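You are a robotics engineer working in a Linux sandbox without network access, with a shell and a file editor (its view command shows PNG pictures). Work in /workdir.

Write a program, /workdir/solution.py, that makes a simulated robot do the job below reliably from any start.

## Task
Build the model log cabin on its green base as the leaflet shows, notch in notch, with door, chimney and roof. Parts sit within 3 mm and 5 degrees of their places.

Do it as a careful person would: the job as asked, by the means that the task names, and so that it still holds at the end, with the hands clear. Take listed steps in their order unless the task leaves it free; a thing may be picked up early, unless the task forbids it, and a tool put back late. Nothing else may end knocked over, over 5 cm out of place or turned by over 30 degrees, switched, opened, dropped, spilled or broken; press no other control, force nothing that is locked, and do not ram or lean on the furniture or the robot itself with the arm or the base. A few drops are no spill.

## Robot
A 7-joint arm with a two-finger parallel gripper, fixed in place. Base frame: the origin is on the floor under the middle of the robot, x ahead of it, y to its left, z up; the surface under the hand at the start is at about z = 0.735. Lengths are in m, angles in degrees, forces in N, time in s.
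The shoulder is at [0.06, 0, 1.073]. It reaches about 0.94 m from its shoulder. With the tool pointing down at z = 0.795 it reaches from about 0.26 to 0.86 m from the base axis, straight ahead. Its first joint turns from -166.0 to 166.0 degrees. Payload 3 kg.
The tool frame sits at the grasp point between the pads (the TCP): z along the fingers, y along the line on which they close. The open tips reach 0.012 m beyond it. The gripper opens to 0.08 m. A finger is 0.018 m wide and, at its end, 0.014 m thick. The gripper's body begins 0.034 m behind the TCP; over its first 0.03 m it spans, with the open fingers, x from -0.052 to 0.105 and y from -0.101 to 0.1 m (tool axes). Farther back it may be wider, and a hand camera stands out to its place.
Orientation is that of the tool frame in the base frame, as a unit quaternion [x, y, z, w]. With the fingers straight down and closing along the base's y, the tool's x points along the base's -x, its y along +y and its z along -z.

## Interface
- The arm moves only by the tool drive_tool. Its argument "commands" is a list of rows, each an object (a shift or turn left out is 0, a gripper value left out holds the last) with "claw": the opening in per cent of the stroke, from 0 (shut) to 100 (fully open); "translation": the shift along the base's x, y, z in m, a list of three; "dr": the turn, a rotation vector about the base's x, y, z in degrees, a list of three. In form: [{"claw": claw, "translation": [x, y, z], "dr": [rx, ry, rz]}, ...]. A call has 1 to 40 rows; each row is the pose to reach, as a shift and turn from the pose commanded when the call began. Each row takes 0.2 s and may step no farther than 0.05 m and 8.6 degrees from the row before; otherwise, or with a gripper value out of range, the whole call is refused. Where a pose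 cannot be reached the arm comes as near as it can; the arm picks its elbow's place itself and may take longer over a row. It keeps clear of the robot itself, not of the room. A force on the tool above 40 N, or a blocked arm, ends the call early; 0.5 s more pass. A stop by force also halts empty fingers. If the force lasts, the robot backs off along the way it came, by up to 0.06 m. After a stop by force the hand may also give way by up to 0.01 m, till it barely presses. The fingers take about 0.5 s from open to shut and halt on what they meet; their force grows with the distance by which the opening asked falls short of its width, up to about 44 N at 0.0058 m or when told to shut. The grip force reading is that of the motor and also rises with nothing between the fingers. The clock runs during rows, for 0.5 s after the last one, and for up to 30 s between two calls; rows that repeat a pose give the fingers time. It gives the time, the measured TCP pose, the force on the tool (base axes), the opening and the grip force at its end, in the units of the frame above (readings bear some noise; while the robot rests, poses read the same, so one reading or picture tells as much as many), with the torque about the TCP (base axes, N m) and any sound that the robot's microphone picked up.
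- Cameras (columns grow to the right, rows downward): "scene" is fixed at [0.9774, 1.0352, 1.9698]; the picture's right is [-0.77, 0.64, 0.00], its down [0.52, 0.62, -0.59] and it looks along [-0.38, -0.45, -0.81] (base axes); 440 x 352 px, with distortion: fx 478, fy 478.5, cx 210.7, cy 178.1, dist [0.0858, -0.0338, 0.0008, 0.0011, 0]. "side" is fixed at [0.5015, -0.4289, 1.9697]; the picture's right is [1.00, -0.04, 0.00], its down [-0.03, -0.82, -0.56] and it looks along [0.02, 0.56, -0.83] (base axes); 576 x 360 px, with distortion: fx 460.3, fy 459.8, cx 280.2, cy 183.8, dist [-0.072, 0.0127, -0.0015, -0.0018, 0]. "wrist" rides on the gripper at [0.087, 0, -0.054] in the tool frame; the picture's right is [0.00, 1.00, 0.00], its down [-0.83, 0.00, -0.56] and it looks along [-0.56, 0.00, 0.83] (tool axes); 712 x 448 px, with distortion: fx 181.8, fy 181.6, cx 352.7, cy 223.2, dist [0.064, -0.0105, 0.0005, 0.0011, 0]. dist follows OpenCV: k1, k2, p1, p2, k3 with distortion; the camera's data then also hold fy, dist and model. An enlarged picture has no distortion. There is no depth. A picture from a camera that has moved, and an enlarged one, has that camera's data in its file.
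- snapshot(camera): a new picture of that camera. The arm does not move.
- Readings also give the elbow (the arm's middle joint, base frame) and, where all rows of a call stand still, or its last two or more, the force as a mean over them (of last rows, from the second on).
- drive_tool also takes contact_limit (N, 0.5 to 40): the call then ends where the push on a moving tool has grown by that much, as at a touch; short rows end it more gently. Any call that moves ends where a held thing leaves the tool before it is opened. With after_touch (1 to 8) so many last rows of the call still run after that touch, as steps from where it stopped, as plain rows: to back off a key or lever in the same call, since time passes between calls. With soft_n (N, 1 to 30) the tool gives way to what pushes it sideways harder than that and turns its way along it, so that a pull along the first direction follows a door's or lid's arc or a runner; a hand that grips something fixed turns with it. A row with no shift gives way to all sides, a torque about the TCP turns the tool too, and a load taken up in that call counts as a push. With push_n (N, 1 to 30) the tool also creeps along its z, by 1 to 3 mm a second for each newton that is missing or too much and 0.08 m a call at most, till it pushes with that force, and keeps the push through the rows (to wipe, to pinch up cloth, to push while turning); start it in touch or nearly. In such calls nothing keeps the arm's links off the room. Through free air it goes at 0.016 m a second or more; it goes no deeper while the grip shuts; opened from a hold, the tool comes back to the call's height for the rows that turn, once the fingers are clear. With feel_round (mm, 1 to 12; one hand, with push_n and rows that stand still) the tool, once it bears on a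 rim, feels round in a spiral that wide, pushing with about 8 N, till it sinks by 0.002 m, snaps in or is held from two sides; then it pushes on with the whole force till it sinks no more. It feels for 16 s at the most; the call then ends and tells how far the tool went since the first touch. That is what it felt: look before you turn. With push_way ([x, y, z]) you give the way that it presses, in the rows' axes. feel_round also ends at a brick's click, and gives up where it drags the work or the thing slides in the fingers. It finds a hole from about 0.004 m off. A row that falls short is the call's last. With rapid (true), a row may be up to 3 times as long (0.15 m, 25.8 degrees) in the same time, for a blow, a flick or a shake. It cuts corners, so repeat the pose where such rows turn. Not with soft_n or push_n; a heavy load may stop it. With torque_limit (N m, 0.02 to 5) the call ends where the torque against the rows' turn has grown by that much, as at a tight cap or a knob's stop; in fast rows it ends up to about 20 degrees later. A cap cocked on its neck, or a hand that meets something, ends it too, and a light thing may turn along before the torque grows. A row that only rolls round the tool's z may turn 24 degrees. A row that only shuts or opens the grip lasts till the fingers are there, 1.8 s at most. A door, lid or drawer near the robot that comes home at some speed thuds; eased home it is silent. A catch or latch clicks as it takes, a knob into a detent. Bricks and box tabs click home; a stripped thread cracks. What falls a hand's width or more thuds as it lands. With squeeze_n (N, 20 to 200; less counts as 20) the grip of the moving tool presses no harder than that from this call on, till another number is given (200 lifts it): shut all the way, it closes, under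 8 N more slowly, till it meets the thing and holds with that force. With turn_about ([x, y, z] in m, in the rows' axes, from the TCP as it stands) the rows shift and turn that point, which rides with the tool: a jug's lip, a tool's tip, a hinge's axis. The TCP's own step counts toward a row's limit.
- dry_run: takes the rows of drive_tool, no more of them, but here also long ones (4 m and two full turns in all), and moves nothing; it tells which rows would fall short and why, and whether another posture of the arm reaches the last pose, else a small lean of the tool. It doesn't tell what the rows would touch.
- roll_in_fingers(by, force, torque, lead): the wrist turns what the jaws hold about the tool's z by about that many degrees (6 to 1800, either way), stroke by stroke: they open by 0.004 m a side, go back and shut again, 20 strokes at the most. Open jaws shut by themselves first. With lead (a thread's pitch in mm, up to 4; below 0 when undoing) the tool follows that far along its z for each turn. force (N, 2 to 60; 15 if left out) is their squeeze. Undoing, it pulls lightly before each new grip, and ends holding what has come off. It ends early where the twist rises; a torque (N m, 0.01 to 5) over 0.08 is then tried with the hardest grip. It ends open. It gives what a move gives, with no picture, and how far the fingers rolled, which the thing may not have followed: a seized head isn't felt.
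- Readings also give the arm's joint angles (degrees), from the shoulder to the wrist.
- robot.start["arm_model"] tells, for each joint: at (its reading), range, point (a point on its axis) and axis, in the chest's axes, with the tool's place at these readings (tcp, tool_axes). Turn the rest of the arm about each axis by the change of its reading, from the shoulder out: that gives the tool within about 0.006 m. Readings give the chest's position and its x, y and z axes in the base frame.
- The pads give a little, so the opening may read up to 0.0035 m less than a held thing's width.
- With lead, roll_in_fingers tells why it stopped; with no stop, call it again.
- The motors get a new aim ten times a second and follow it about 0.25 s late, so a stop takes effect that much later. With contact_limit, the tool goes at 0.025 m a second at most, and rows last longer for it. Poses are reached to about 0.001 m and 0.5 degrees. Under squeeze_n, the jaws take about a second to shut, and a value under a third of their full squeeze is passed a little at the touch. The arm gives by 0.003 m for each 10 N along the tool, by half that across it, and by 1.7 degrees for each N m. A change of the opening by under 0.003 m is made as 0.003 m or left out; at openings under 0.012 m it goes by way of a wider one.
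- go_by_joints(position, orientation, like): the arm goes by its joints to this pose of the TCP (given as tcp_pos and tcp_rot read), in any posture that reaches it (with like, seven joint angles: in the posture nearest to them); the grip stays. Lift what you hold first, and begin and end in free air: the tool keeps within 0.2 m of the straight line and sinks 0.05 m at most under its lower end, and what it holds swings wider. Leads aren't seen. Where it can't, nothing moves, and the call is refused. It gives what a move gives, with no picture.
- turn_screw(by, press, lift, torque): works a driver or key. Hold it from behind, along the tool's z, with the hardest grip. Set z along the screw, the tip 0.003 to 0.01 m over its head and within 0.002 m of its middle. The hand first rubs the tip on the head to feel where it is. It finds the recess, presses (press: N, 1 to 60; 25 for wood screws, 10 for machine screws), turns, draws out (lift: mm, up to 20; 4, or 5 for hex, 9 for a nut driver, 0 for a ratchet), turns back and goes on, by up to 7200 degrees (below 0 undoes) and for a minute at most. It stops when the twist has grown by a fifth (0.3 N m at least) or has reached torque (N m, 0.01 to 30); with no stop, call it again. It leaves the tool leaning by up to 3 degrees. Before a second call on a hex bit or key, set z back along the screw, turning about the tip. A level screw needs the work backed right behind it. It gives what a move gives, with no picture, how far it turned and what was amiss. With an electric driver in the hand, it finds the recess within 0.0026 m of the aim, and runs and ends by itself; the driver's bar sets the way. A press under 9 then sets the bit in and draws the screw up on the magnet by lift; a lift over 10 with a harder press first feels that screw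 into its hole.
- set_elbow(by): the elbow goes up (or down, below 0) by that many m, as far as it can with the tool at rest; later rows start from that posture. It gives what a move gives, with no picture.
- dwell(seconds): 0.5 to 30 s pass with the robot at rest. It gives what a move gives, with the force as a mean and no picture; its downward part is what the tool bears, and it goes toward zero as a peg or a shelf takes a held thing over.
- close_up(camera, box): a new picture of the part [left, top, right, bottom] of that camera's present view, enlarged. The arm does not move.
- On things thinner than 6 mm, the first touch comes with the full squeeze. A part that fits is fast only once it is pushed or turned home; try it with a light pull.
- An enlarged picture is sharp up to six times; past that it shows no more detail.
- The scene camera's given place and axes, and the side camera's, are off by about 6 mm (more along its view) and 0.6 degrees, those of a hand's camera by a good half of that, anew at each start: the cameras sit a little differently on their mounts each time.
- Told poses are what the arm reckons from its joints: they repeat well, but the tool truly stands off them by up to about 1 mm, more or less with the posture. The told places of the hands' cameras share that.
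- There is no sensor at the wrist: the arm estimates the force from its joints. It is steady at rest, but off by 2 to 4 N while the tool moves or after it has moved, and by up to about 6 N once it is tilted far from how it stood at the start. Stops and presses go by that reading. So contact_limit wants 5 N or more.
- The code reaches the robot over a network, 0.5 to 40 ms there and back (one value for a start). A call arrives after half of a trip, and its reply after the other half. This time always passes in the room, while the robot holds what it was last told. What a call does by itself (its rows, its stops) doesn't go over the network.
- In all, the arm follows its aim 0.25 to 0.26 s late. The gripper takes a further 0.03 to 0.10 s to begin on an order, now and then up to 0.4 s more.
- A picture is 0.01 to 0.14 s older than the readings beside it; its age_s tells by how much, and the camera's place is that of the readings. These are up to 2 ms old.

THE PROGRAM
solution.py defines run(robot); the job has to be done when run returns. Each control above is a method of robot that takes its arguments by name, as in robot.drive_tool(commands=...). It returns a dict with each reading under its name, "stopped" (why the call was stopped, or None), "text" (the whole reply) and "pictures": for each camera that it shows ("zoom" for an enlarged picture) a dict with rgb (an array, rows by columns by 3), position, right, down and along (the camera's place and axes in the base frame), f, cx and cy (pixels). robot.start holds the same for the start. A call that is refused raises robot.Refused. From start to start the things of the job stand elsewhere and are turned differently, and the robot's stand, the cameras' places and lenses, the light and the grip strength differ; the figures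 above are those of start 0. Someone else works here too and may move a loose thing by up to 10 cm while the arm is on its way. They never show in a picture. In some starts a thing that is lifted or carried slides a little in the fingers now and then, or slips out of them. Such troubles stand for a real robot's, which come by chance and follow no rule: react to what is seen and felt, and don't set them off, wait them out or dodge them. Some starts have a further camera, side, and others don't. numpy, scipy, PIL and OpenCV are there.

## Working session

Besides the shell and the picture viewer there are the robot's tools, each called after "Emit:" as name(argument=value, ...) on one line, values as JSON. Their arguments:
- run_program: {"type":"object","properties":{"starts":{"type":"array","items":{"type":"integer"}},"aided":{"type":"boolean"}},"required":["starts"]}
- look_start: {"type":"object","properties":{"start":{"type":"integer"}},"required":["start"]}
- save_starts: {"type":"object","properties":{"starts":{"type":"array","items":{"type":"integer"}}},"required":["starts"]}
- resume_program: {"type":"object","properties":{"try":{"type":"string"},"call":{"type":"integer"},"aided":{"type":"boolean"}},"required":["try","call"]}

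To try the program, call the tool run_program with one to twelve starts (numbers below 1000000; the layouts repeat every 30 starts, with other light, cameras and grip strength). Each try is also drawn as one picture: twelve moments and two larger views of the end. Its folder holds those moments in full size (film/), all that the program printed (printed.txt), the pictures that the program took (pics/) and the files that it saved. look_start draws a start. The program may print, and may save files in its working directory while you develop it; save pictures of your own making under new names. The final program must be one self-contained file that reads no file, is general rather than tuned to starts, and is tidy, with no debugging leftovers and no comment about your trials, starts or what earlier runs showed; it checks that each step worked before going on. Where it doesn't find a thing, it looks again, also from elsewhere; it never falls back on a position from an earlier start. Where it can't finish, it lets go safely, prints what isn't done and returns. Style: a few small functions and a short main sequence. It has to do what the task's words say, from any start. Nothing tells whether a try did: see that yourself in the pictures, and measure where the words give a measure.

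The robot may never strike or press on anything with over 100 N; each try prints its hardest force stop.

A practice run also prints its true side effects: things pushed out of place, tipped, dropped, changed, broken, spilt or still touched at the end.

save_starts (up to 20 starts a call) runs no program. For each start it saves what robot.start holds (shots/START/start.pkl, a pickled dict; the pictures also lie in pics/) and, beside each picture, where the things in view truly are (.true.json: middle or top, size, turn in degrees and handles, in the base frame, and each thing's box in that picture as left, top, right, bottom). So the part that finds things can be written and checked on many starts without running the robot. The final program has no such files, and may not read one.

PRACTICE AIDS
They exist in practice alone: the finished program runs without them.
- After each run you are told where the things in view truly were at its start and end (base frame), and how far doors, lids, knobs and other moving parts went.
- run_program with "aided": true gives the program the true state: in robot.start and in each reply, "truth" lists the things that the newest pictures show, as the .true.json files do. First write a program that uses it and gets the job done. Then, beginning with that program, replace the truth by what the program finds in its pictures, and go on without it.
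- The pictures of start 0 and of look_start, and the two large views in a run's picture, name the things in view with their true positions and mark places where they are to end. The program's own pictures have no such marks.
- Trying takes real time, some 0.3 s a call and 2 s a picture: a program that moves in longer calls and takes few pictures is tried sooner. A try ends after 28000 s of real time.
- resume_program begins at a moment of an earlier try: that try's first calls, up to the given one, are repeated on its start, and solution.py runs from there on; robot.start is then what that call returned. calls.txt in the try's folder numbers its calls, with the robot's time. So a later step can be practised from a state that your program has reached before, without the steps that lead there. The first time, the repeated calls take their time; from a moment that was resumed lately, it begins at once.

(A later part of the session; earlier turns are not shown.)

View /workdir/tmp/ov.png

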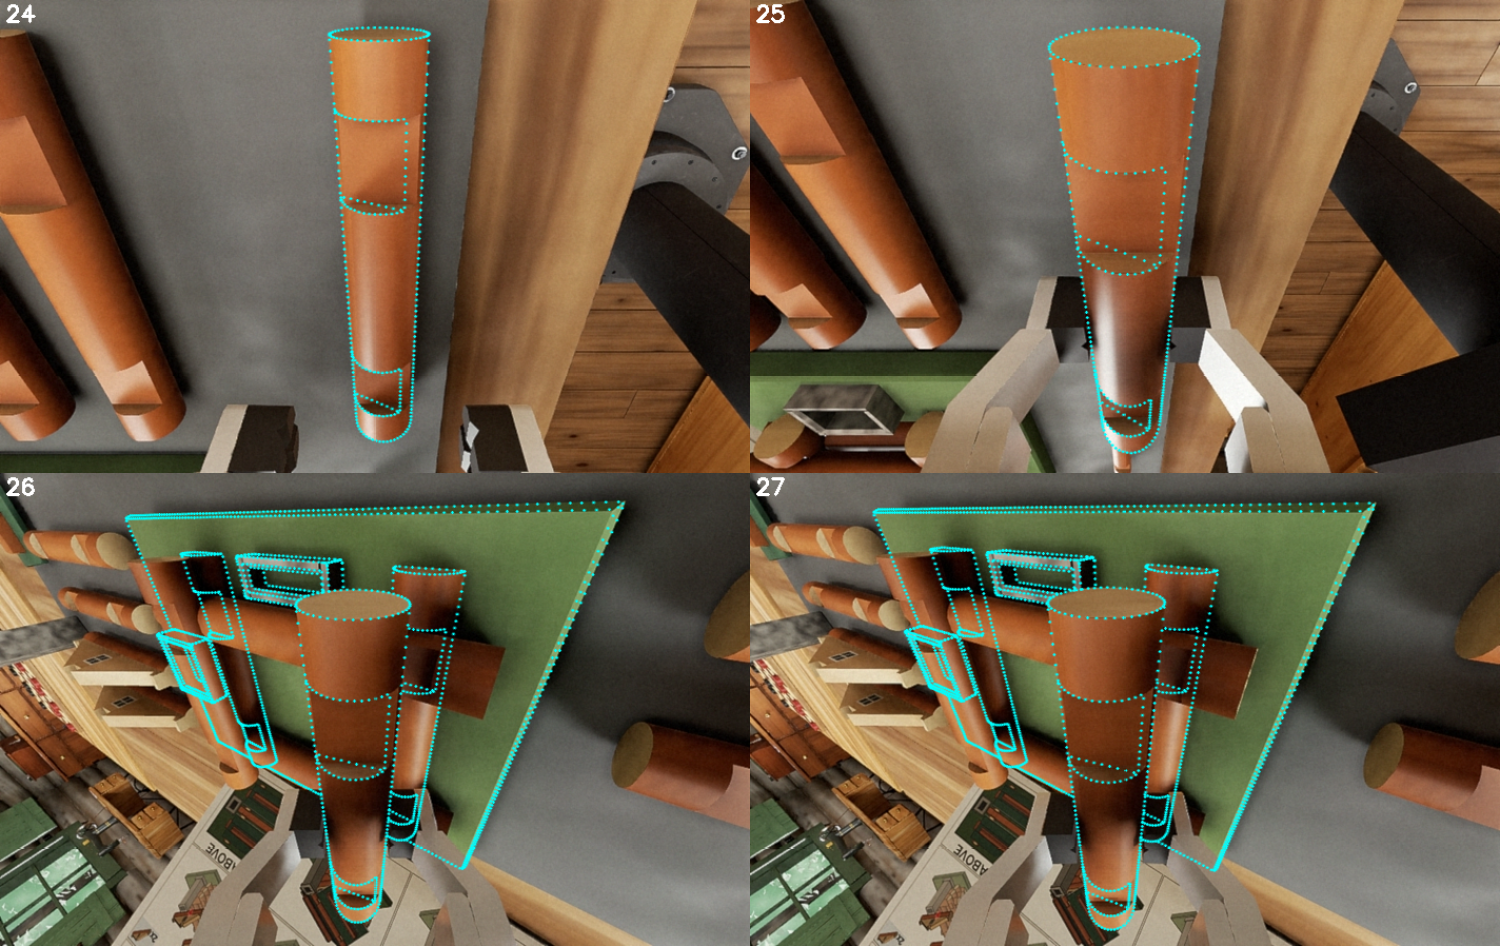

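```bash
cd /workdir && wc -l src/*.py && cat src/a_geom.py src/b_kit.py
```

```text
  194 src/a_geom.py
  101 src/b_kit.py
  219 src/c_view.py
  131 src/d_kin.py
  136 src/e_site.py
  204 src/f_plan.py
  285 src/g_job.py
   91 src/z_debug.py
 1361 total
"""Builds the model log cabin.

Every thing is known as a solid model. The hand camera finds the models by their edges and colours. Each part
is then gripped in a way that is free of collisions at both ends, measured in the hand over its place,
lowered by feel, let go and checked.
"""
import collections
import contextlib
import functools
import itertools

import cv2
import numpy as np
from scipy.spatial import ConvexHull, cKDTree
from scipy.spatial.transform import Rotation

MM = 0.001
inv = np.linalg.inv
norm = np.linalg.norm


# ---------------------------------------------------------------- Poses and solids

def pose(at=(0, 0, 0), x=0.0, y=0.0, z=0.0):
    """A 4x4 pose: turned about x, then y, then z (degrees), and put at a point."""
    T = np.eye(4)
    T[:3, :3] = Rotation.from_euler("xyz", [x, y, z], degrees=True).as_matrix()
    T[:3, 3] = at
    return T


def shift(x=0.0, y=0.0, z=0.0):
    """A shift in mm, as a pose."""
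    T = np.eye(4)
    T[:3, 3] = x * MM, y * MM, z * MM
    return T


def nudge(step):
    """The pose of a shift and a rotation vector (radians)."""
    T = np.eye(4)
    T[:3, :3] = cv2.Rodrigues(np.asarray(step[3:6], float))[0]
    T[:3, 3] = step[:3]
    return T


def turn(A, B):
    """The rotation vector (degrees, base axes) that leads from one pose to another."""
    return Rotation.from_matrix(B[:3, :3] @ A[:3, :3].T).as_rotvec(degrees=True)


def near(A, B, distance, angle):
    """Whether two poses agree within so many mm and degrees."""
    return norm((A - B)[:3, 3]) < distance * MM and norm(turn(A, B)) < angle


def apply(T, points):
    return points @ T[:3, :3].T + T[:3, 3]


def unit(v):
    return v / np.maximum(norm(v, axis=-1, keepdims=True), 1e-12)


def block(x, y, z):
    """The corners of a box given by its spans in mm."""
    return np.array(list(itertools.product(x, y, z))) * MM


def bevelled(x, y, z, width, height):
    """A box whose edges at the second z are bevelled."""
    narrow = [np.add(span, (width, -width)) for span in (x, y)]
    return np.vstack([block(x, y, (z[0], z[1] - height * np.sign(z[1] - z[0]))), block(*narrow, z[1:])])


def slab(outline, thickness):
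    """An outline of (x, z) in mm, drawn out along y."""
    return np.array([(x, y, z) for x, z in outline for y in (-thickness / 2, thickness / 2)]) * MM


def rod(x, radius, z):
    """A round piece along x, cut flat to the span z."""
    lo, hi = np.arcsin(np.clip(np.array(z) / radius, -1, 1))
    angles = np.linspace(lo, hi, 1 + round((hi - lo) / np.pi * 12))
    return np.array([(end, side * radius * np.cos(a), radius * np.sin(a))
                     for end in x for side in (-1, 1) for a in angles]) * MM


def notched(half, radius, notch, width, cut, rest=(-99, 99)):
    """A log along x with notches at +-notch, where only the span of z named by cut is left."""
    ends = [-half, -notch - width / 2, -notch + width / 2, notch - width / 2, notch + width / 2, half]
    return [rod(ends[i:i + 2], radius, cut if i % 2 else rest) for i in range(5)]


def moved(T, solids):
    return [apply(T, corners) for corners in solids]


def mirrored(*solids):
    """The solids and their copies half a turn about z."""
    return [*solids, *moved(pose(z=180), solids)]


class Shape:
    """A union of convex solids, given as lists of corner points under the names of their paints."""

    def __init__(self, **paints):
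        self.paints, self.planes, samples, names = paints, [], [], []
        for name, solids in paints.items():
            hulls = [ConvexHull(corners) for corners in solids]
            planes = [np.unique(h.equations.round(7), axis=0) for h in hulls]
            samples.append(self.bare(np.vstack([self.edge_samples(h) for h in hulls]), planes))
            names += [name] * len(samples[-1])
            self.planes += planes
        self.point, self.tangent, self.n1, self.n2 = np.vstack(samples).transpose(1, 0, 2)
        self.paint = np.array([list(PAINTS).index(name) for name in names])
        self.sharp = np.sum(self.n1 * self.n2, axis=1) < 0.9
        self.inner = self.point - 3 * MM * unit(self.n1 + self.n2)
        self.corners = np.vstack([corners for solids in paints.values() for corners in solids])
        self.low, self.high = self.corners.min(0), self.corners.max(0)
        self.middle, self.radius = (self.low + self.high) / 2, norm(self.high - self.low) / 2

    @staticmethod
    def edge_samples(hull):
        """Rows of (point, tangent, the two faces' normals) along the edges of a hull."""
        rows = []
        for i, (triangle, neighbours) in enumerate(zip(hull.simplices, hull.neighbors)):
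            for k, j in enumerate(neighbours):
                n1, n2 = hull.equations[[i, j], :3]
                a, b = hull.points[np.delete(triangle, k)]
                if i < j and n1 @ n2 < 0.9999:
                    count = int(norm(b - a) / (2.5 * MM)) + 1
                    along = a + (b - a) * (np.arange(count)[:, None] + 0.5) / count
                    rows.append(np.stack(np.broadcast_arrays(along, unit(b - a), n1, n2), axis=1))
        return np.vstack(rows)

    def bare(self, edges, planes):
        """The samples that are still edges, outer or inner ones, when the solids are joined."""
        point, _, n1, n2 = edges.transpose(1, 0, 2)
        out, side = 0.2 * MM * unit(n1 + n2), 0.2 * MM * unit(n1 - n2)
        first, second, both = (self.distance(point + probe, planes) > 0
                               for probe in (0.35 * out + side, 0.35 * out - side, 2 * out))
        edges[~first, 2] *= -1
        edges[~second, 3] *= -1
        return edges[first & second | (first ^ second) & ~both]

    def distance(self, points, planes=None):
        """About how far points (in the shape's frame) lie outside it; below 0 inside."""
        return np.min([(points @ p[:, :3].T + p[:, 3]).max(-1) for p in planes or self.planes], axis=0)

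    def hides(self, points, eye):
        """Which points (in the shape's frame) it hides from the eye."""
        hidden = np.zeros(len(points), bool)
        for p in self.planes:
            outside = points @ p[:, :3].T + p[:, 3] + 0.15 * MM
            slope = (eye - points) @ p[:, :3].T + 1e-12
            cut = -outside / slope
            hidden |= np.where(slope < 0, cut, 0).max(1).clip(0) < np.where(slope > 0, cut, 1).min(1).clip(None, 1)
        return hidden

    def outline(self, eye):
        """Indices of the edge samples that show from the eye (in the shape's frame)."""
        facing1, facing2 = (np.sum(n * (eye - self.point), axis=1) > 0 for n in (self.n1, self.n2))
        index = np.flatnonzero((facing1 ^ facing2) | (facing1 & self.sharp))
        return index[~self.hides(self.point[index], eye)]


def touches(a, A, b, B, margin):
    """Whether shape a at pose A comes within the margin of shape b at pose B."""
    if norm(apply(A, a.middle) - apply(B, b.middle)) > a.radius + b.radius + margin:
        return False
    for one, other, T in ((a, b, inv(B) @ A), (b, a, inv(A) @ B)):
        points = apply(T, one.point)
        points = points[np.all((points > other.low - margin) & (points < other.high + margin), axis=1)]
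        if len(points) and other.distance(points).min() < margin:
            return True
    return False


def resting(shape, T):
    """The shape turned as by T, with its middle over the origin and its lowest point at z = 0."""
    return pose(-np.r_[apply(T, shape.middle)[:2], apply(T, shape.corners)[:, 2].min()]) @ T


# How well a Lab colour suits each paint: 0 or less not at all, 1 or more fully.
PAINTS = {
    "log": lambda L, a, b: np.minimum((a - 4) / 10, (b - 0.6 * a) / 6),
    "red": lambda L, a, b: np.minimum((a - 10) / 10, (1.3 * a - b) / 6),
    "green": lambda L, a, b: (-a - 3) / 6,
    "pale": lambda L, a, b: (b - 2) / 8,
    "grey": lambda L, a, b: (24 - np.hypot(a, b)) / 10,
    "paper": lambda L, a, b: (28 - np.hypot(a, b)) / 8,
    "any": lambda L, a, b: np.ones_like(a),
}


# ---------------------------------------------------------------- The kit (mm)

def socket(x, y, height):
    """A rim with a lead-in round an opening of the given half sizes."""
    def wall(inner, length):
        outline = [(0, 0), (4.3, 0), (4.3, height), (1.5, height), (0, height - 1.5)]
        return slab([(inner + u, z) for u, z in outline], 2 * length + 8.6)
    return mirrored(wall(x, y), apply(pose(z=90), wall(y, x)))


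@functools.cache
def fingers(gap):
    """The fingers in the tool's frame, opened by that many mm."""
    g = gap / 2
    return Shape(any=mirrored(
        block((-9, 9), (g, g + 14), (-5.6, 12)), block((-10.5, 10.5), (g + 13, g + 26), (-34, -22)),
        np.vstack([block((-9, 9), (g + 8, g + 15), [-5.6]), block((-10.5, 10.5), (g + 17, g + 26), [-22])])))


PALM = Shape(any=[np.vstack([block((-19, 19), (-101, 101), [-33]), block((-24, 24), (-106, 106), [-43]),
                             block((-34, 34), (-106, 106), (-75, -107))]),
                  block((-56, -29), (-17, 17), (-87, -42)), block((-48, 48), (-48, 48), (-170, -105))])
CAMERA = Shape(any=[block((70, 118), (-20, 20), (-90, -45)), block((30, 80), (-10, 10), (-107, -68))])
BASE = Shape(
    green=[bevelled((-105.3, 132.4), (-92, 92), (-18, 0), 1.6, 3.5)],
    log=mirrored(*moved(shift(x=60) @ pose(z=90), notched(75, 12, 45, 25.3, (0, 6), (0, 99)))),
    grey=moved(shift(y=-67.1), socket(20.5, 4.5, 10)) + moved(shift(x=107.2), socket(15.5, 18.5, 12)))
MAT = Shape(grey=[block((-438, 438), (-148, 148), (0, 9)), *moved(shift(-392.5, 101.5, 9), socket(20.5, 4.5, 10))])
LEAFLET = Shape(paper=moved(shift(z=9) @ pose(x=-30), [block((-210, 210), (0, 1), (0, 297))]))
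EASEL = Shape(any=moved(pose(z=90), [slab([(-10, 0), (147, 272), (155, 272), (200, 0)], 430)]))
LONG = Shape(log=notched(90, 12, 60, 25.4, (-6, 6)))
SHORT = Shape(log=notched(75, 12, 45, 25.4, (-6, 6)))
RIDGE = Shape(log=notched(85, 7.9, 60, 15.3, (-4.1, 4.1)))
GABLE = Shape(
    log=notched(83, 11.8, 45, 25.4, (-6, 99)),
    pale=mirrored(slab([(8.6, 5), (75.3, 5), (75.3, 14.3), (8.6, 51.2)], 14.5),
                  slab([(75.3, 5), (83, 5), (83, 19.7), (77.8, 19.7), (75.3, 14.3)], 14.5),
                  block((0, 8.6), (-7.25, 7.25), (5, 43.3))),
    any=[block((-9, 9), (-7.5, 7.5), (18.3, 36.6))])
PANEL = Shape(
    green=[block((-82.5, 82.5), (-35, 35), (0, 4.8))],
    log=[bevelled((-70, 70), (-6, 6), (4.8, 17.8), 2, 2)],
    any=mirrored(bevelled((41, 51), (-20, 20), (0, -6.2), 2.5, 3)))
DOOR = Shape(red=[block((-20, 20), (-4, 4), (0, 58))], any=[block((-10.3, 10.3), (-4.3, 4.3), (35.8, 50.2))])
CHIMNEY = Shape(grey=[block((-15, 15), (-18, 18), (0, 121.6)), block((-17, 17), (-20, 20), (121.6, 129))],
                any=[block((-9, 9), (-12, 12), (128, 129.2))])

NAMES = {LONG: "long log", SHORT: "short log", RIDGE: "ridge pole", GABLE: "gable", PANEL: "roof panel",
         DOOR: "door", CHIMNEY: "chimney"}
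LOGS = LONG, SHORT, RIDGE
UPRIGHT, CROSSWISE = np.eye(4), pose(z=90)
SURFACE, HIGH = 0.735, 0.37
TABLE = -27
COURSE = 12.3
HOVER, LIFT = 60, 40

# The leaflet's steps: each part with its seat, measured from the middle of the cabin on top of the base.
STEPS = [
    *[(LONG, shift(y=45 * side, z=course * COURSE)) if course % 2 else
      (SHORT, shift(x=60 * side, z=course * COURSE) @ CROSSWISE) for course in range(1, 6) for side in (1, -1)],
    (CHIMNEY, shift(x=107.2)), (DOOR, shift(y=-67.1)),
    *[(GABLE, shift(x=60 * side, z=6 * COURSE) @ CROSSWISE) for side in (1, -1)],
    (RIDGE, shift(z=6 * COURSE + 47.4)),
    *[(PANEL, pose(z=side) @ shift(y=-44.2, z=6 * COURSE + 31.5) @ pose(x=28.95)) for side in (180, 0)]]


@functools.cache
def cabin(steps):
    """The base with the parts of these steps, as one shape."""
    paints = collections.defaultdict(list)
    for shape, seat in [(BASE, UPRIGHT), *[STEPS[step] for step in steps]]:
        for name, solids in shape.paints.items():
            paints[name] += moved(seat, solids)
    return Shape(**paints)


def log_pinches(width, *offsets):
    return [(shift(x=x * side) @ pose(x=roll), width)
            for x in offsets for side in (1, -1)[:1 + bool(x)] for roll in range(0, 180, 30)]


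def end_pinches(x):
    """Pinches of a log's end piece, with one finger in the notch."""
    return [(pose(x=roll) @ shift(x=x * side, z=11.7) @ CROSSWISE, 17.3) for side in (1, -1) for roll in (0, 180)]


# Where each part can be pinched: the middle between the pads, with y as the line of closing, and the width.
PINCHES = {
    LONG: log_pinches(23, 0, 18, 36.6, 83) + end_pinches(81.35),
    SHORT: log_pinches(23, 0, 20, 68) + end_pinches(66.35),
    RIDGE: log_pinches(15, 0, 20, 38, 79),
    GABLE: [(shift(x=x, z=31 - abs(x) / 6), 14.5) for x in (0, 20, -20, 36, -36, 46, -46)],
    PANEL: [(shift(x=x, z=15), 12) for x in (0, 25, -25, 50, -50)],
    DOOR: [(shift(y=y, z=48) @ CROSSWISE, 40) for y in (0, 4, -4, 9.5, -9.5)],
    CHIMNEY: [(shift(z=z) @ way, width) for z in (105, 65) for way, width in ((UPRIGHT, 36), (CROSSWISE, 30))]}

# The ways in which parts can rest on the table, the proper one first.
RESTS = {shape: [UPRIGHT] for shape in NAMES} | {
    DOOR: [UPRIGHT, pose(x=90)], CHIMNEY: [UPRIGHT, pose(x=90), pose(y=90)]}
```

```bash
cd /workdir && cat src/c_view.py src/d_kin.py
```

```text
# ---------------------------------------------------------------- Seeing

def edge_tensor(lab):
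    """For each pixel the squared colour gradient, as a vector of twice its angle."""
    gx, gy = (cv2.Scharr(lab, cv2.CV_32F, dx, 1 - dx) / 32 for dx in (1, 0))
    return np.dstack([(gx * gx - gy * gy).sum(2), 2 * (gx * gy).sum(2)])


def paint_fits(lab):
    return np.clip([suits(*np.moveaxis(lab, -1, 0)) for suits in PAINTS.values()], 0, 1)


def sample(image, pixels):
    pixels = pixels.astype(np.float32)
    return cv2.remap(image, pixels[..., 0], pixels[..., 1], cv2.INTER_CUBIC, borderMode=cv2.BORDER_REPLICATE)


def camera_pose(picture):
    T = np.eye(4)
    T[:3] = np.column_stack([picture[key] for key in ("right", "down", "along", "position")])
    return T


class View:
    """An enlarged (so undistorted) picture, with its camera's pose and the things that hide others in it."""

    def __init__(self, picture, mount=np.eye(4), screens=()):
        self.f, self.centre = picture["f"], np.array([picture["cx"], picture["cy"]])
        self.T, self.screens = camera_pose(picture) @ mount, list(screens)
        self.lab = cv2.cvtColor(cv2.GaussianBlur(np.float32(picture["rgb"]) / 255, (0, 0), 0.9), cv2.COLOR_RGB2Lab)
        self.tensor = edge_tensor(self.lab)

    def project(self, points):
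        """Pixels and depths of points."""
        local = (points - self.T[:3, 3]) @ self.T[:3, :3]
        depth = np.maximum(local[..., 2:], 1e-3)
        return self.centre + self.f * local[..., :2] / depth, depth[..., 0]

    def holds(self, points):
        pixels = self.project(points)[0]
        return np.all((pixels > 3) & (pixels < np.array(self.lab.shape[1::-1]) - 4), axis=-1)

    def grain(self, T):
        """The size of a pixel at a pose."""
        return self.project(T[:3, 3])[1] / self.f

    def visible(self, shape, T, others=()):
        """Indices of the shape's edge samples that this view would show if it stood at T."""
        index = shape.outline(apply(inv(T), self.T[:3, 3]))
        index = index[self.holds(apply(T, shape.point[index]))]
        for screen, at in [*self.screens, *others]:
            back = inv(at)
            index = index[~screen.hides(apply(back @ T, shape.point[index]), apply(back, self.T[:3, 3]))]
        return index

    def edges_near(self, points, tangents, reach):
        """Searches across model edges. Gives each one's direction of search in space, and the
        offsets (m) and strengths (0 to 1) of the picture's edges that run alike."""
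        pixels, depth = self.project(points)
        along = unit(self.project(points + MM * tangents)[0] - pixels)
        normal = np.column_stack([-along[:, 1], along[:, 0]])
        count = int(min(reach * self.f / np.median(depth), 80)) + 4
        steps = np.arange(-count, count + 1)
        found = sample(self.tensor, pixels[:, None] + steps[:, None] * normal[:, None])
        nx, ny = normal.T[..., None]
        energy = found[..., 0] * (nx * nx - ny * ny) + found[..., 1] * 2 * nx * ny
        profile = np.sqrt(np.maximum(3 * energy - 2 * norm(found, axis=2), 0))
        before, peak, after = profile[:, :-2], profile[:, 1:-1], profile[:, 2:]
        strength = np.where((peak > before) & (peak >= after), peak ** 2 / (peak ** 2 + 1.5 ** 2), 0)
        offset = steps[1:-1] + np.clip((after - before) / np.maximum(2 * (2 * peak - before - after), 1e-6), -1, 1)
        best = np.argsort(-strength, axis=1)[:, :6]
        slant = -np.sum(normal * (pixels - self.centre), axis=1) / self.f
        across = np.column_stack([normal, slant]) @ self.T[:3, :3].T
        size = norm(across, axis=1, keepdims=True)
        offset = np.take_along_axis(offset, best, 1) * depth[:, None] / self.f / size
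        return across / size, offset, np.take_along_axis(strength, best, 1)


def levers(T, points, directions):
    """How far points go along their directions for a small step of the frame T."""
    directions = directions @ T[:3, :3]
    return np.hstack([directions, np.cross(apply(inv(T), points), directions)])


def best_step(rows, blur, slack, so_far):
    """The step that lays edge samples on the picture edges near them. rows: (levers, offsets, strengths)
    for each view. slack: how freely each of the step's values may go beyond the steps so far."""
    jacobian, offset, strength = (np.vstack(column) for column in zip(*rows))
    hold, step = np.diag((2 * blur / np.array(slack)) ** 2), np.zeros(len(slack))
    for _ in range(8):
        miss = offset - (jacobian @ step)[:, None]
        weight = strength * np.exp(-0.5 * (miss / blur) ** 2)
        weight /= weight.sum(1, keepdims=True) + 0.15
        step += np.linalg.solve((jacobian.T * weight.sum(1)) @ jacobian + hold,
                                jacobian.T @ (weight * miss).sum(1) - hold @ (so_far + step))
    return step


def blurs(doubt, grain):
    """Ever finer tolerances, from the doubt about a pose down to a pixel."""
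    return np.geomspace(doubt, grain, 2 + max(0, round(np.log2(doubt / grain))))


# How freely a fit may shift along and turn about the base's axes.
FREE = (0.02, 0.02, 0.02, 0.5, 0.5, 0.5)
LYING = (0.02, 0.02, 0.0005, 0.1, 0.1, 0.5)
STEADY = (0.02, 0.02, 0.002, 1e-4, 1e-4, 0.1)
LEVEL = (0.05, 0.05, 0.0002, 0.0005, 0.0005, 0.5)


def fit(shape, T, views, doubt=4 * MM, others=(), slack=FREE):
    """Moves a shape from about T till its edges lie on those in the pictures."""
    total, pivot = np.zeros(6), pose(apply(T, shape.middle))
    shown = [(view, index) for view in views if len(index := view.visible(shape, T, others))]
    for blur in blurs(doubt, max(0.25 * MM, np.mean([view.grain(T) for view in views]))) if shown else ():
        rows = []
        for view, index in shown:
            points = apply(T, shape.point[index])
            across, *edges = view.edges_near(points, shape.tangent[index] @ T[:3, :3].T, 2.5 * blur)
            rows.append((levers(pivot, points, across), *edges))
        step = best_step(rows, blur, slack, total)
        T, total = pivot @ nudge(step) @ inv(pivot) @ T, total + step
    return T


def balance(tangents):
    """Weights that let the few edges across a thing count about as much as the many along it."""
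    weights = np.sum((tangents @ tangents.T) ** 8, axis=1) ** -0.7
    return weights / weights.sum()


def likeness(shape, T, views, others=()):
    """How well the pictures bear out the edges and paints of a shape at T, from 0 to 1."""
    total, count = 0.0, 20
    for view in views:
        index = view.visible(shape, T, others)
        if len(index) > 10:
            blur = max(0.35 * MM, view.grain(T))
            tangents = shape.tangent[index] @ T[:3, :3].T
            _, offset, strength = view.edges_near(apply(T, shape.point[index]), tangents, 3 * blur)
            edges = balance(tangents) @ np.max(strength * np.exp(-0.5 * (offset / blur) ** 2), axis=1)
            colours = paint_fits(sample(view.lab, view.project(apply(T, shape.inner[index]))[0][None])[0])
            total += len(index) * edges * colours[shape.paint[index], np.arange(len(index))].mean()
            count += len(index)
    return total / count


def search(view, ground, half, wanted):
    """Slides the outlines of shapes over the picture, rectified to a patch of ground with these half sizes.
    wanted: (shape, its poses at the patch's origin, how many to find). Gives (score, shape, pose) for each."""
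    cell = 2.5 * MM
    rim = int(max(norm(apply(T, shape.corners)[:, :2], axis=1).max() for shape, poses, _ in wanted for T in poses) / cell) + 2
    nx, ny = (int(h / cell) for h in half)
    xs, ys = (np.arange(-2 * (n + rim), 2 * (n + rim)) * cell / 2 - cell / 4 for n in (nx, ny))

    @functools.cache
    def level(height):
        points = apply(ground, np.dstack([*np.meshgrid(xs, ys), np.full((len(ys), len(xs)), height * MM)]))
        lab = sample(view.lab, view.project(points)[0])
        tensor = edge_tensor(lab)
        tensor = cv2.GaussianBlur(tensor / (norm(tensor, axis=2, keepdims=True) + 3 ** 2), (0, 0), 1.5)
        inside = view.holds(points)
        return [cv2.resize(m * inside, None, fx=0.5, fy=0.5, interpolation=cv2.INTER_AREA)
                for m in (tensor[..., 0], tensor[..., 1], *paint_fits(lab))]

    def window(point, channel):
        i, j = np.round(point[:2] / cell).astype(int) + rim
        return level(6 * round(point[2] / (6 * MM)))[channel][j:j + 2 * ny, i:i + 2 * nx]

    found = []
    for shape, poses, count in wanted:
        best, which = np.zeros((2, 2 * ny, 2 * nx), np.float32)
        for k, T in enumerate(poses):
            index, weights = plan_outline(shape, tuple(T[2, :3].round(3)))
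            tangents = shape.tangent[index] @ T[:3, :3].T
            angles = 2 * np.arctan2(tangents[:, 1], tangents[:, 0])
            edges, colours = np.zeros((2, *best.shape), np.float32)
            for point, angle, weight in zip(apply(T, shape.point[index]), angles, weights):
                cv2.scaleAdd(window(point, 0), -weight * np.cos(angle), edges, edges)
                cv2.scaleAdd(window(point, 1), -weight * np.sin(angle), edges, edges)
            for point, paint in zip(apply(T, shape.inner[index[::3]]), shape.paint[index[::3]]):
                colours += window(point, 2 + paint)
            score = edges * (colours / len(index[::3])) ** 2
            which[score > best] = k
            np.maximum(best, score, out=best)
        peaks = np.argwhere((best == cv2.dilate(best, np.ones((15, 15)))) & (best > 0.05))
        for j, i in sorted(peaks, key=lambda peak: -best[tuple(peak)])[:count]:
            found.append((best[j, i], shape, ground @ pose(((i - nx) * cell, (j - ny) * cell, 0)) @ poses[int(which[j, i])]))
    return found


@functools.cache
def plan_outline(shape, up):
    """Some sixty edge samples that show when a shape is seen from far above, and their weights."""
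    index = shape.outline(10 * np.array(up) + 0.01)
    index = index[(abs(shape.tangent[index] @ up) < 0.7) & (shape.point[index] @ up < 0.135)]
    index = np.random.default_rng(0).permutation(index)[:90]
    flat = shape.tangent[index] - np.outer(shape.tangent[index] @ up, up)
    return index, balance(unit(flat))


def calibrate(base, views):
    """Finds how the hand camera truly sits on its mount, from views of the base with the hand turned
    different ways. Gives the correction and the base's pose. Their heights share an unknown error."""
    total, mount = np.zeros(12), np.eye(4)
    for blur in [6 * MM, *blurs(6 * MM, 0.4 * MM)]:
        rows = []
        for view in views:
            index = view.visible(BASE, base)
            points = apply(base, BASE.point[index])
            across, *edges = view.edges_near(points, BASE.tangent[index] @ base[:3, :3].T, 2.5 * blur)
            rows.append((np.hstack([levers(base, points, across), -levers(view.T, points, across)]), *edges))
        step = best_step(rows, blur, (0.05, 0.05, 0.05, 1e-4, 1e-4, 0.5, 0.005, 0.005, 0.005, 0.02, 0.02, 0.02), total)
        base, mount, total = base @ nudge(step[:6]), mount @ nudge(step[6:]), total + step
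        for view in views:
            view.T = view.T @ nudge(step[6:])
    return mount, base


# ---------------------------------------------------------------- Moving

class Trouble(Exception):
    """A step did not work as planned."""


class Kinematics:
    """The arm's joints as the robot describes them at the start."""

    def __init__(self, start):
        model = start["arm_model"]
        self.zero, self.limits = np.radians(model["at"]), np.radians(model["range"]) + [0.06, -0.06]
        self.limits[3, 0] = 0.6
        self.points = np.array(model["point"]) + start["chest position"]
        self.axes = unit(np.array(model["axis"]))
        self.tool = pose(np.array(model["tcp"]) + start["chest position"])
        self.tool[:3, :3] = Rotation.from_matrix(np.transpose(model["tool_axes"])).as_matrix()
        self.shoulder = self.points[0]
        self.span = norm(np.diff(self.points[[1, 3, 4]], axis=0), axis=1).sum() + 0.088

    def forward(self, joints):
        """The tool's pose, and a point on and the direction of each joint's axis."""
        T, points, axes = np.eye(4), [], []
        for point, axis, angle in zip(self.points, self.axes, joints - self.zero):
            points.append(apply(T, point))
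            axes.append(T[:3, :3] @ axis)
            T[:3, :3] = T[:3, :3] @ cv2.Rodrigues(axis * angle)[0]
            T[:3, 3] += points[-1] - apply(T, point)
        return T @ self.tool, np.array(points), np.array(axes)

    def bearings(self, T):
        """About where the first and the last joint stand for tool poses."""
        heading = np.arctan2(T[..., 1, 3] - self.shoulder[1], T[..., 0, 3] - self.shoulder[0])
        lowest = self.limits[6].mean() - np.pi
        return heading, (heading - np.arctan2(-T[..., 0, 1], T[..., 1, 1]) - lowest) % (2 * np.pi) + lowest

    def solve(self, goal, joints=None):
        """Joint angles with the elbow up (or near those given) that put the tool at a pose, or None."""
        if joints is None:
            heading, twist = self.bearings(goal)
            joints = np.array([heading, 0.4, 0, 1.9, 0, 0.8, twist])
        for count in range(30):
            T, points, axes = self.forward(joints)
            miss = np.r_[goal[:3, 3] - T[:3, 3], 0.3 * cv2.Rodrigues(goal[:3, :3] @ T[:3, :3].T)[0][:, 0]]
            if norm(miss) < 0.3 * MM and count > 3:
                return joints
            J = np.hstack([np.cross(axes, T[:3, 3] - points), 0.3 * axes]).T
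            back = J.T @ inv(J @ J.T + 1e-5 * np.eye(6))
            ease = -joints * [0, 0, 0.5, 0, 0.1, 0, 0] * (count < 12)
            step = back @ (miss - J @ ease) + ease
            joints = np.clip(joints + step / max(1, abs(step).max() / 0.4), *self.limits.T)
        return None


class Arm(Kinematics):
    """The robot's controls, with the last readings."""

    def __init__(self, robot):
        super().__init__(robot.start)
        self.robot, self.mount, self.load, self.width = robot, np.eye(4), None, 0
        self.read(robot.start)
        self.lens = robot.start["pictures"]["wrist"]
        self.eye = inv(self.T) @ camera_pose(self.lens)

    def read(self, reply):
        self.T = pose(reply["tcp_pos"])
        self.T[:3, :3] = Rotation.from_quat(reply["tcp_rot"]).as_matrix()
        self.joints, self.gap = np.radians(reply["joint angles"]), reply["finger_gap"] / MM
        return reply["stopped"]

    def call(self, control, **arguments):
        """Runs a control. Gives the reason if it was stopped."""
        try:
            stopped = self.read(control(**arguments))
        except self.robot.Refused as refusal:
            raise Trouble(f"the robot refused a move: {refusal}") from None
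        if self.load and (self.gap < self.width - 5 or "left the tool" in (stopped or "")):
            shape, self.load = self.load[0], None
            raise Trouble(f"the {NAMES[shape]} slipped out of the fingers")
        return stopped

    def reach(self, goal, stride=0.03, **options):
        """Goes straight toward a pose. Gives the reason if it was stopped."""
        way, spin = (goal - self.T)[:3, 3], turn(self.T, goal)
        count = int(max(norm(way) / stride, norm(spin) / 6)) + 1
        rows = [{"translation": (way * k / count).tolist(), "dr": (spin * k / count).tolist()}
                for k in [*range(1, count + 1), count]]
        return self.call(self.robot.drive_tool, commands=rows, **options)

    def move(self, goal, **options):
        """Goes straight to a pose."""
        stopped = self.reach(goal, **options)
        if stopped or not near(self.T, goal, 3, 2):
            raise Trouble(stopped or "the arm fell short")

    def swing(self, joints):
        """Goes by the joints."""
        goal = self.forward(joints)[0]
        stopped = self.call(self.robot.go_by_joints, position=goal[:3, 3].tolist(), like=np.degrees(joints).tolist(),
                            orientation=Rotation.from_matrix(goal[:3, :3]).as_quat().tolist())
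        if stopped:
            raise Trouble(stopped)

    def open(self, gap):
        """Drives the fingers to a gap in mm."""
        if abs(gap - self.gap) > 1:
            self.call(self.robot.drive_tool, commands=[{"claw": min(gap / 0.8, 100)}])

    def grip(self, shape, held, width):
        """Shuts the fingers on a part of that width."""
        self.open(0)
        if abs(self.gap - width) > 3:
            raise Trouble(f"the fingers missed the {NAMES[shape]}")
        self.load, self.width = (shape, held), width

    def release(self, gap):
        self.load = None
        self.open(gap)

    def look(self, points):
        """An enlarged view of the points, from the hand."""
        lens = self.lens
        local = apply(inv(self.T @ self.eye @ self.mount), points)
        flat = np.clip(local[:, :2] / np.maximum(local[:, 2:], 0.01), -1.8, 1.8)
        pixels = flat * lens["f"] * (1 + lens["dist"][0] * np.sum(flat ** 2, axis=1, keepdims=True))
        pixels, size = pixels + (lens["cx"], lens["cy"]), np.array(lens["rgb"].shape[1::-1])
        box = np.r_[np.clip(pixels.min(0) - 12, 0, size - 40), np.clip(pixels.max(0) + 12, 39, size - 1)]
        picture = self.robot.close_up(camera="wrist", box=box.astype(int).tolist())["pictures"]["zoom"]
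        return View(picture, self.mount, [(fingers(round(self.gap)), self.T), (PALM, self.T @ shift(z=-2))])
```

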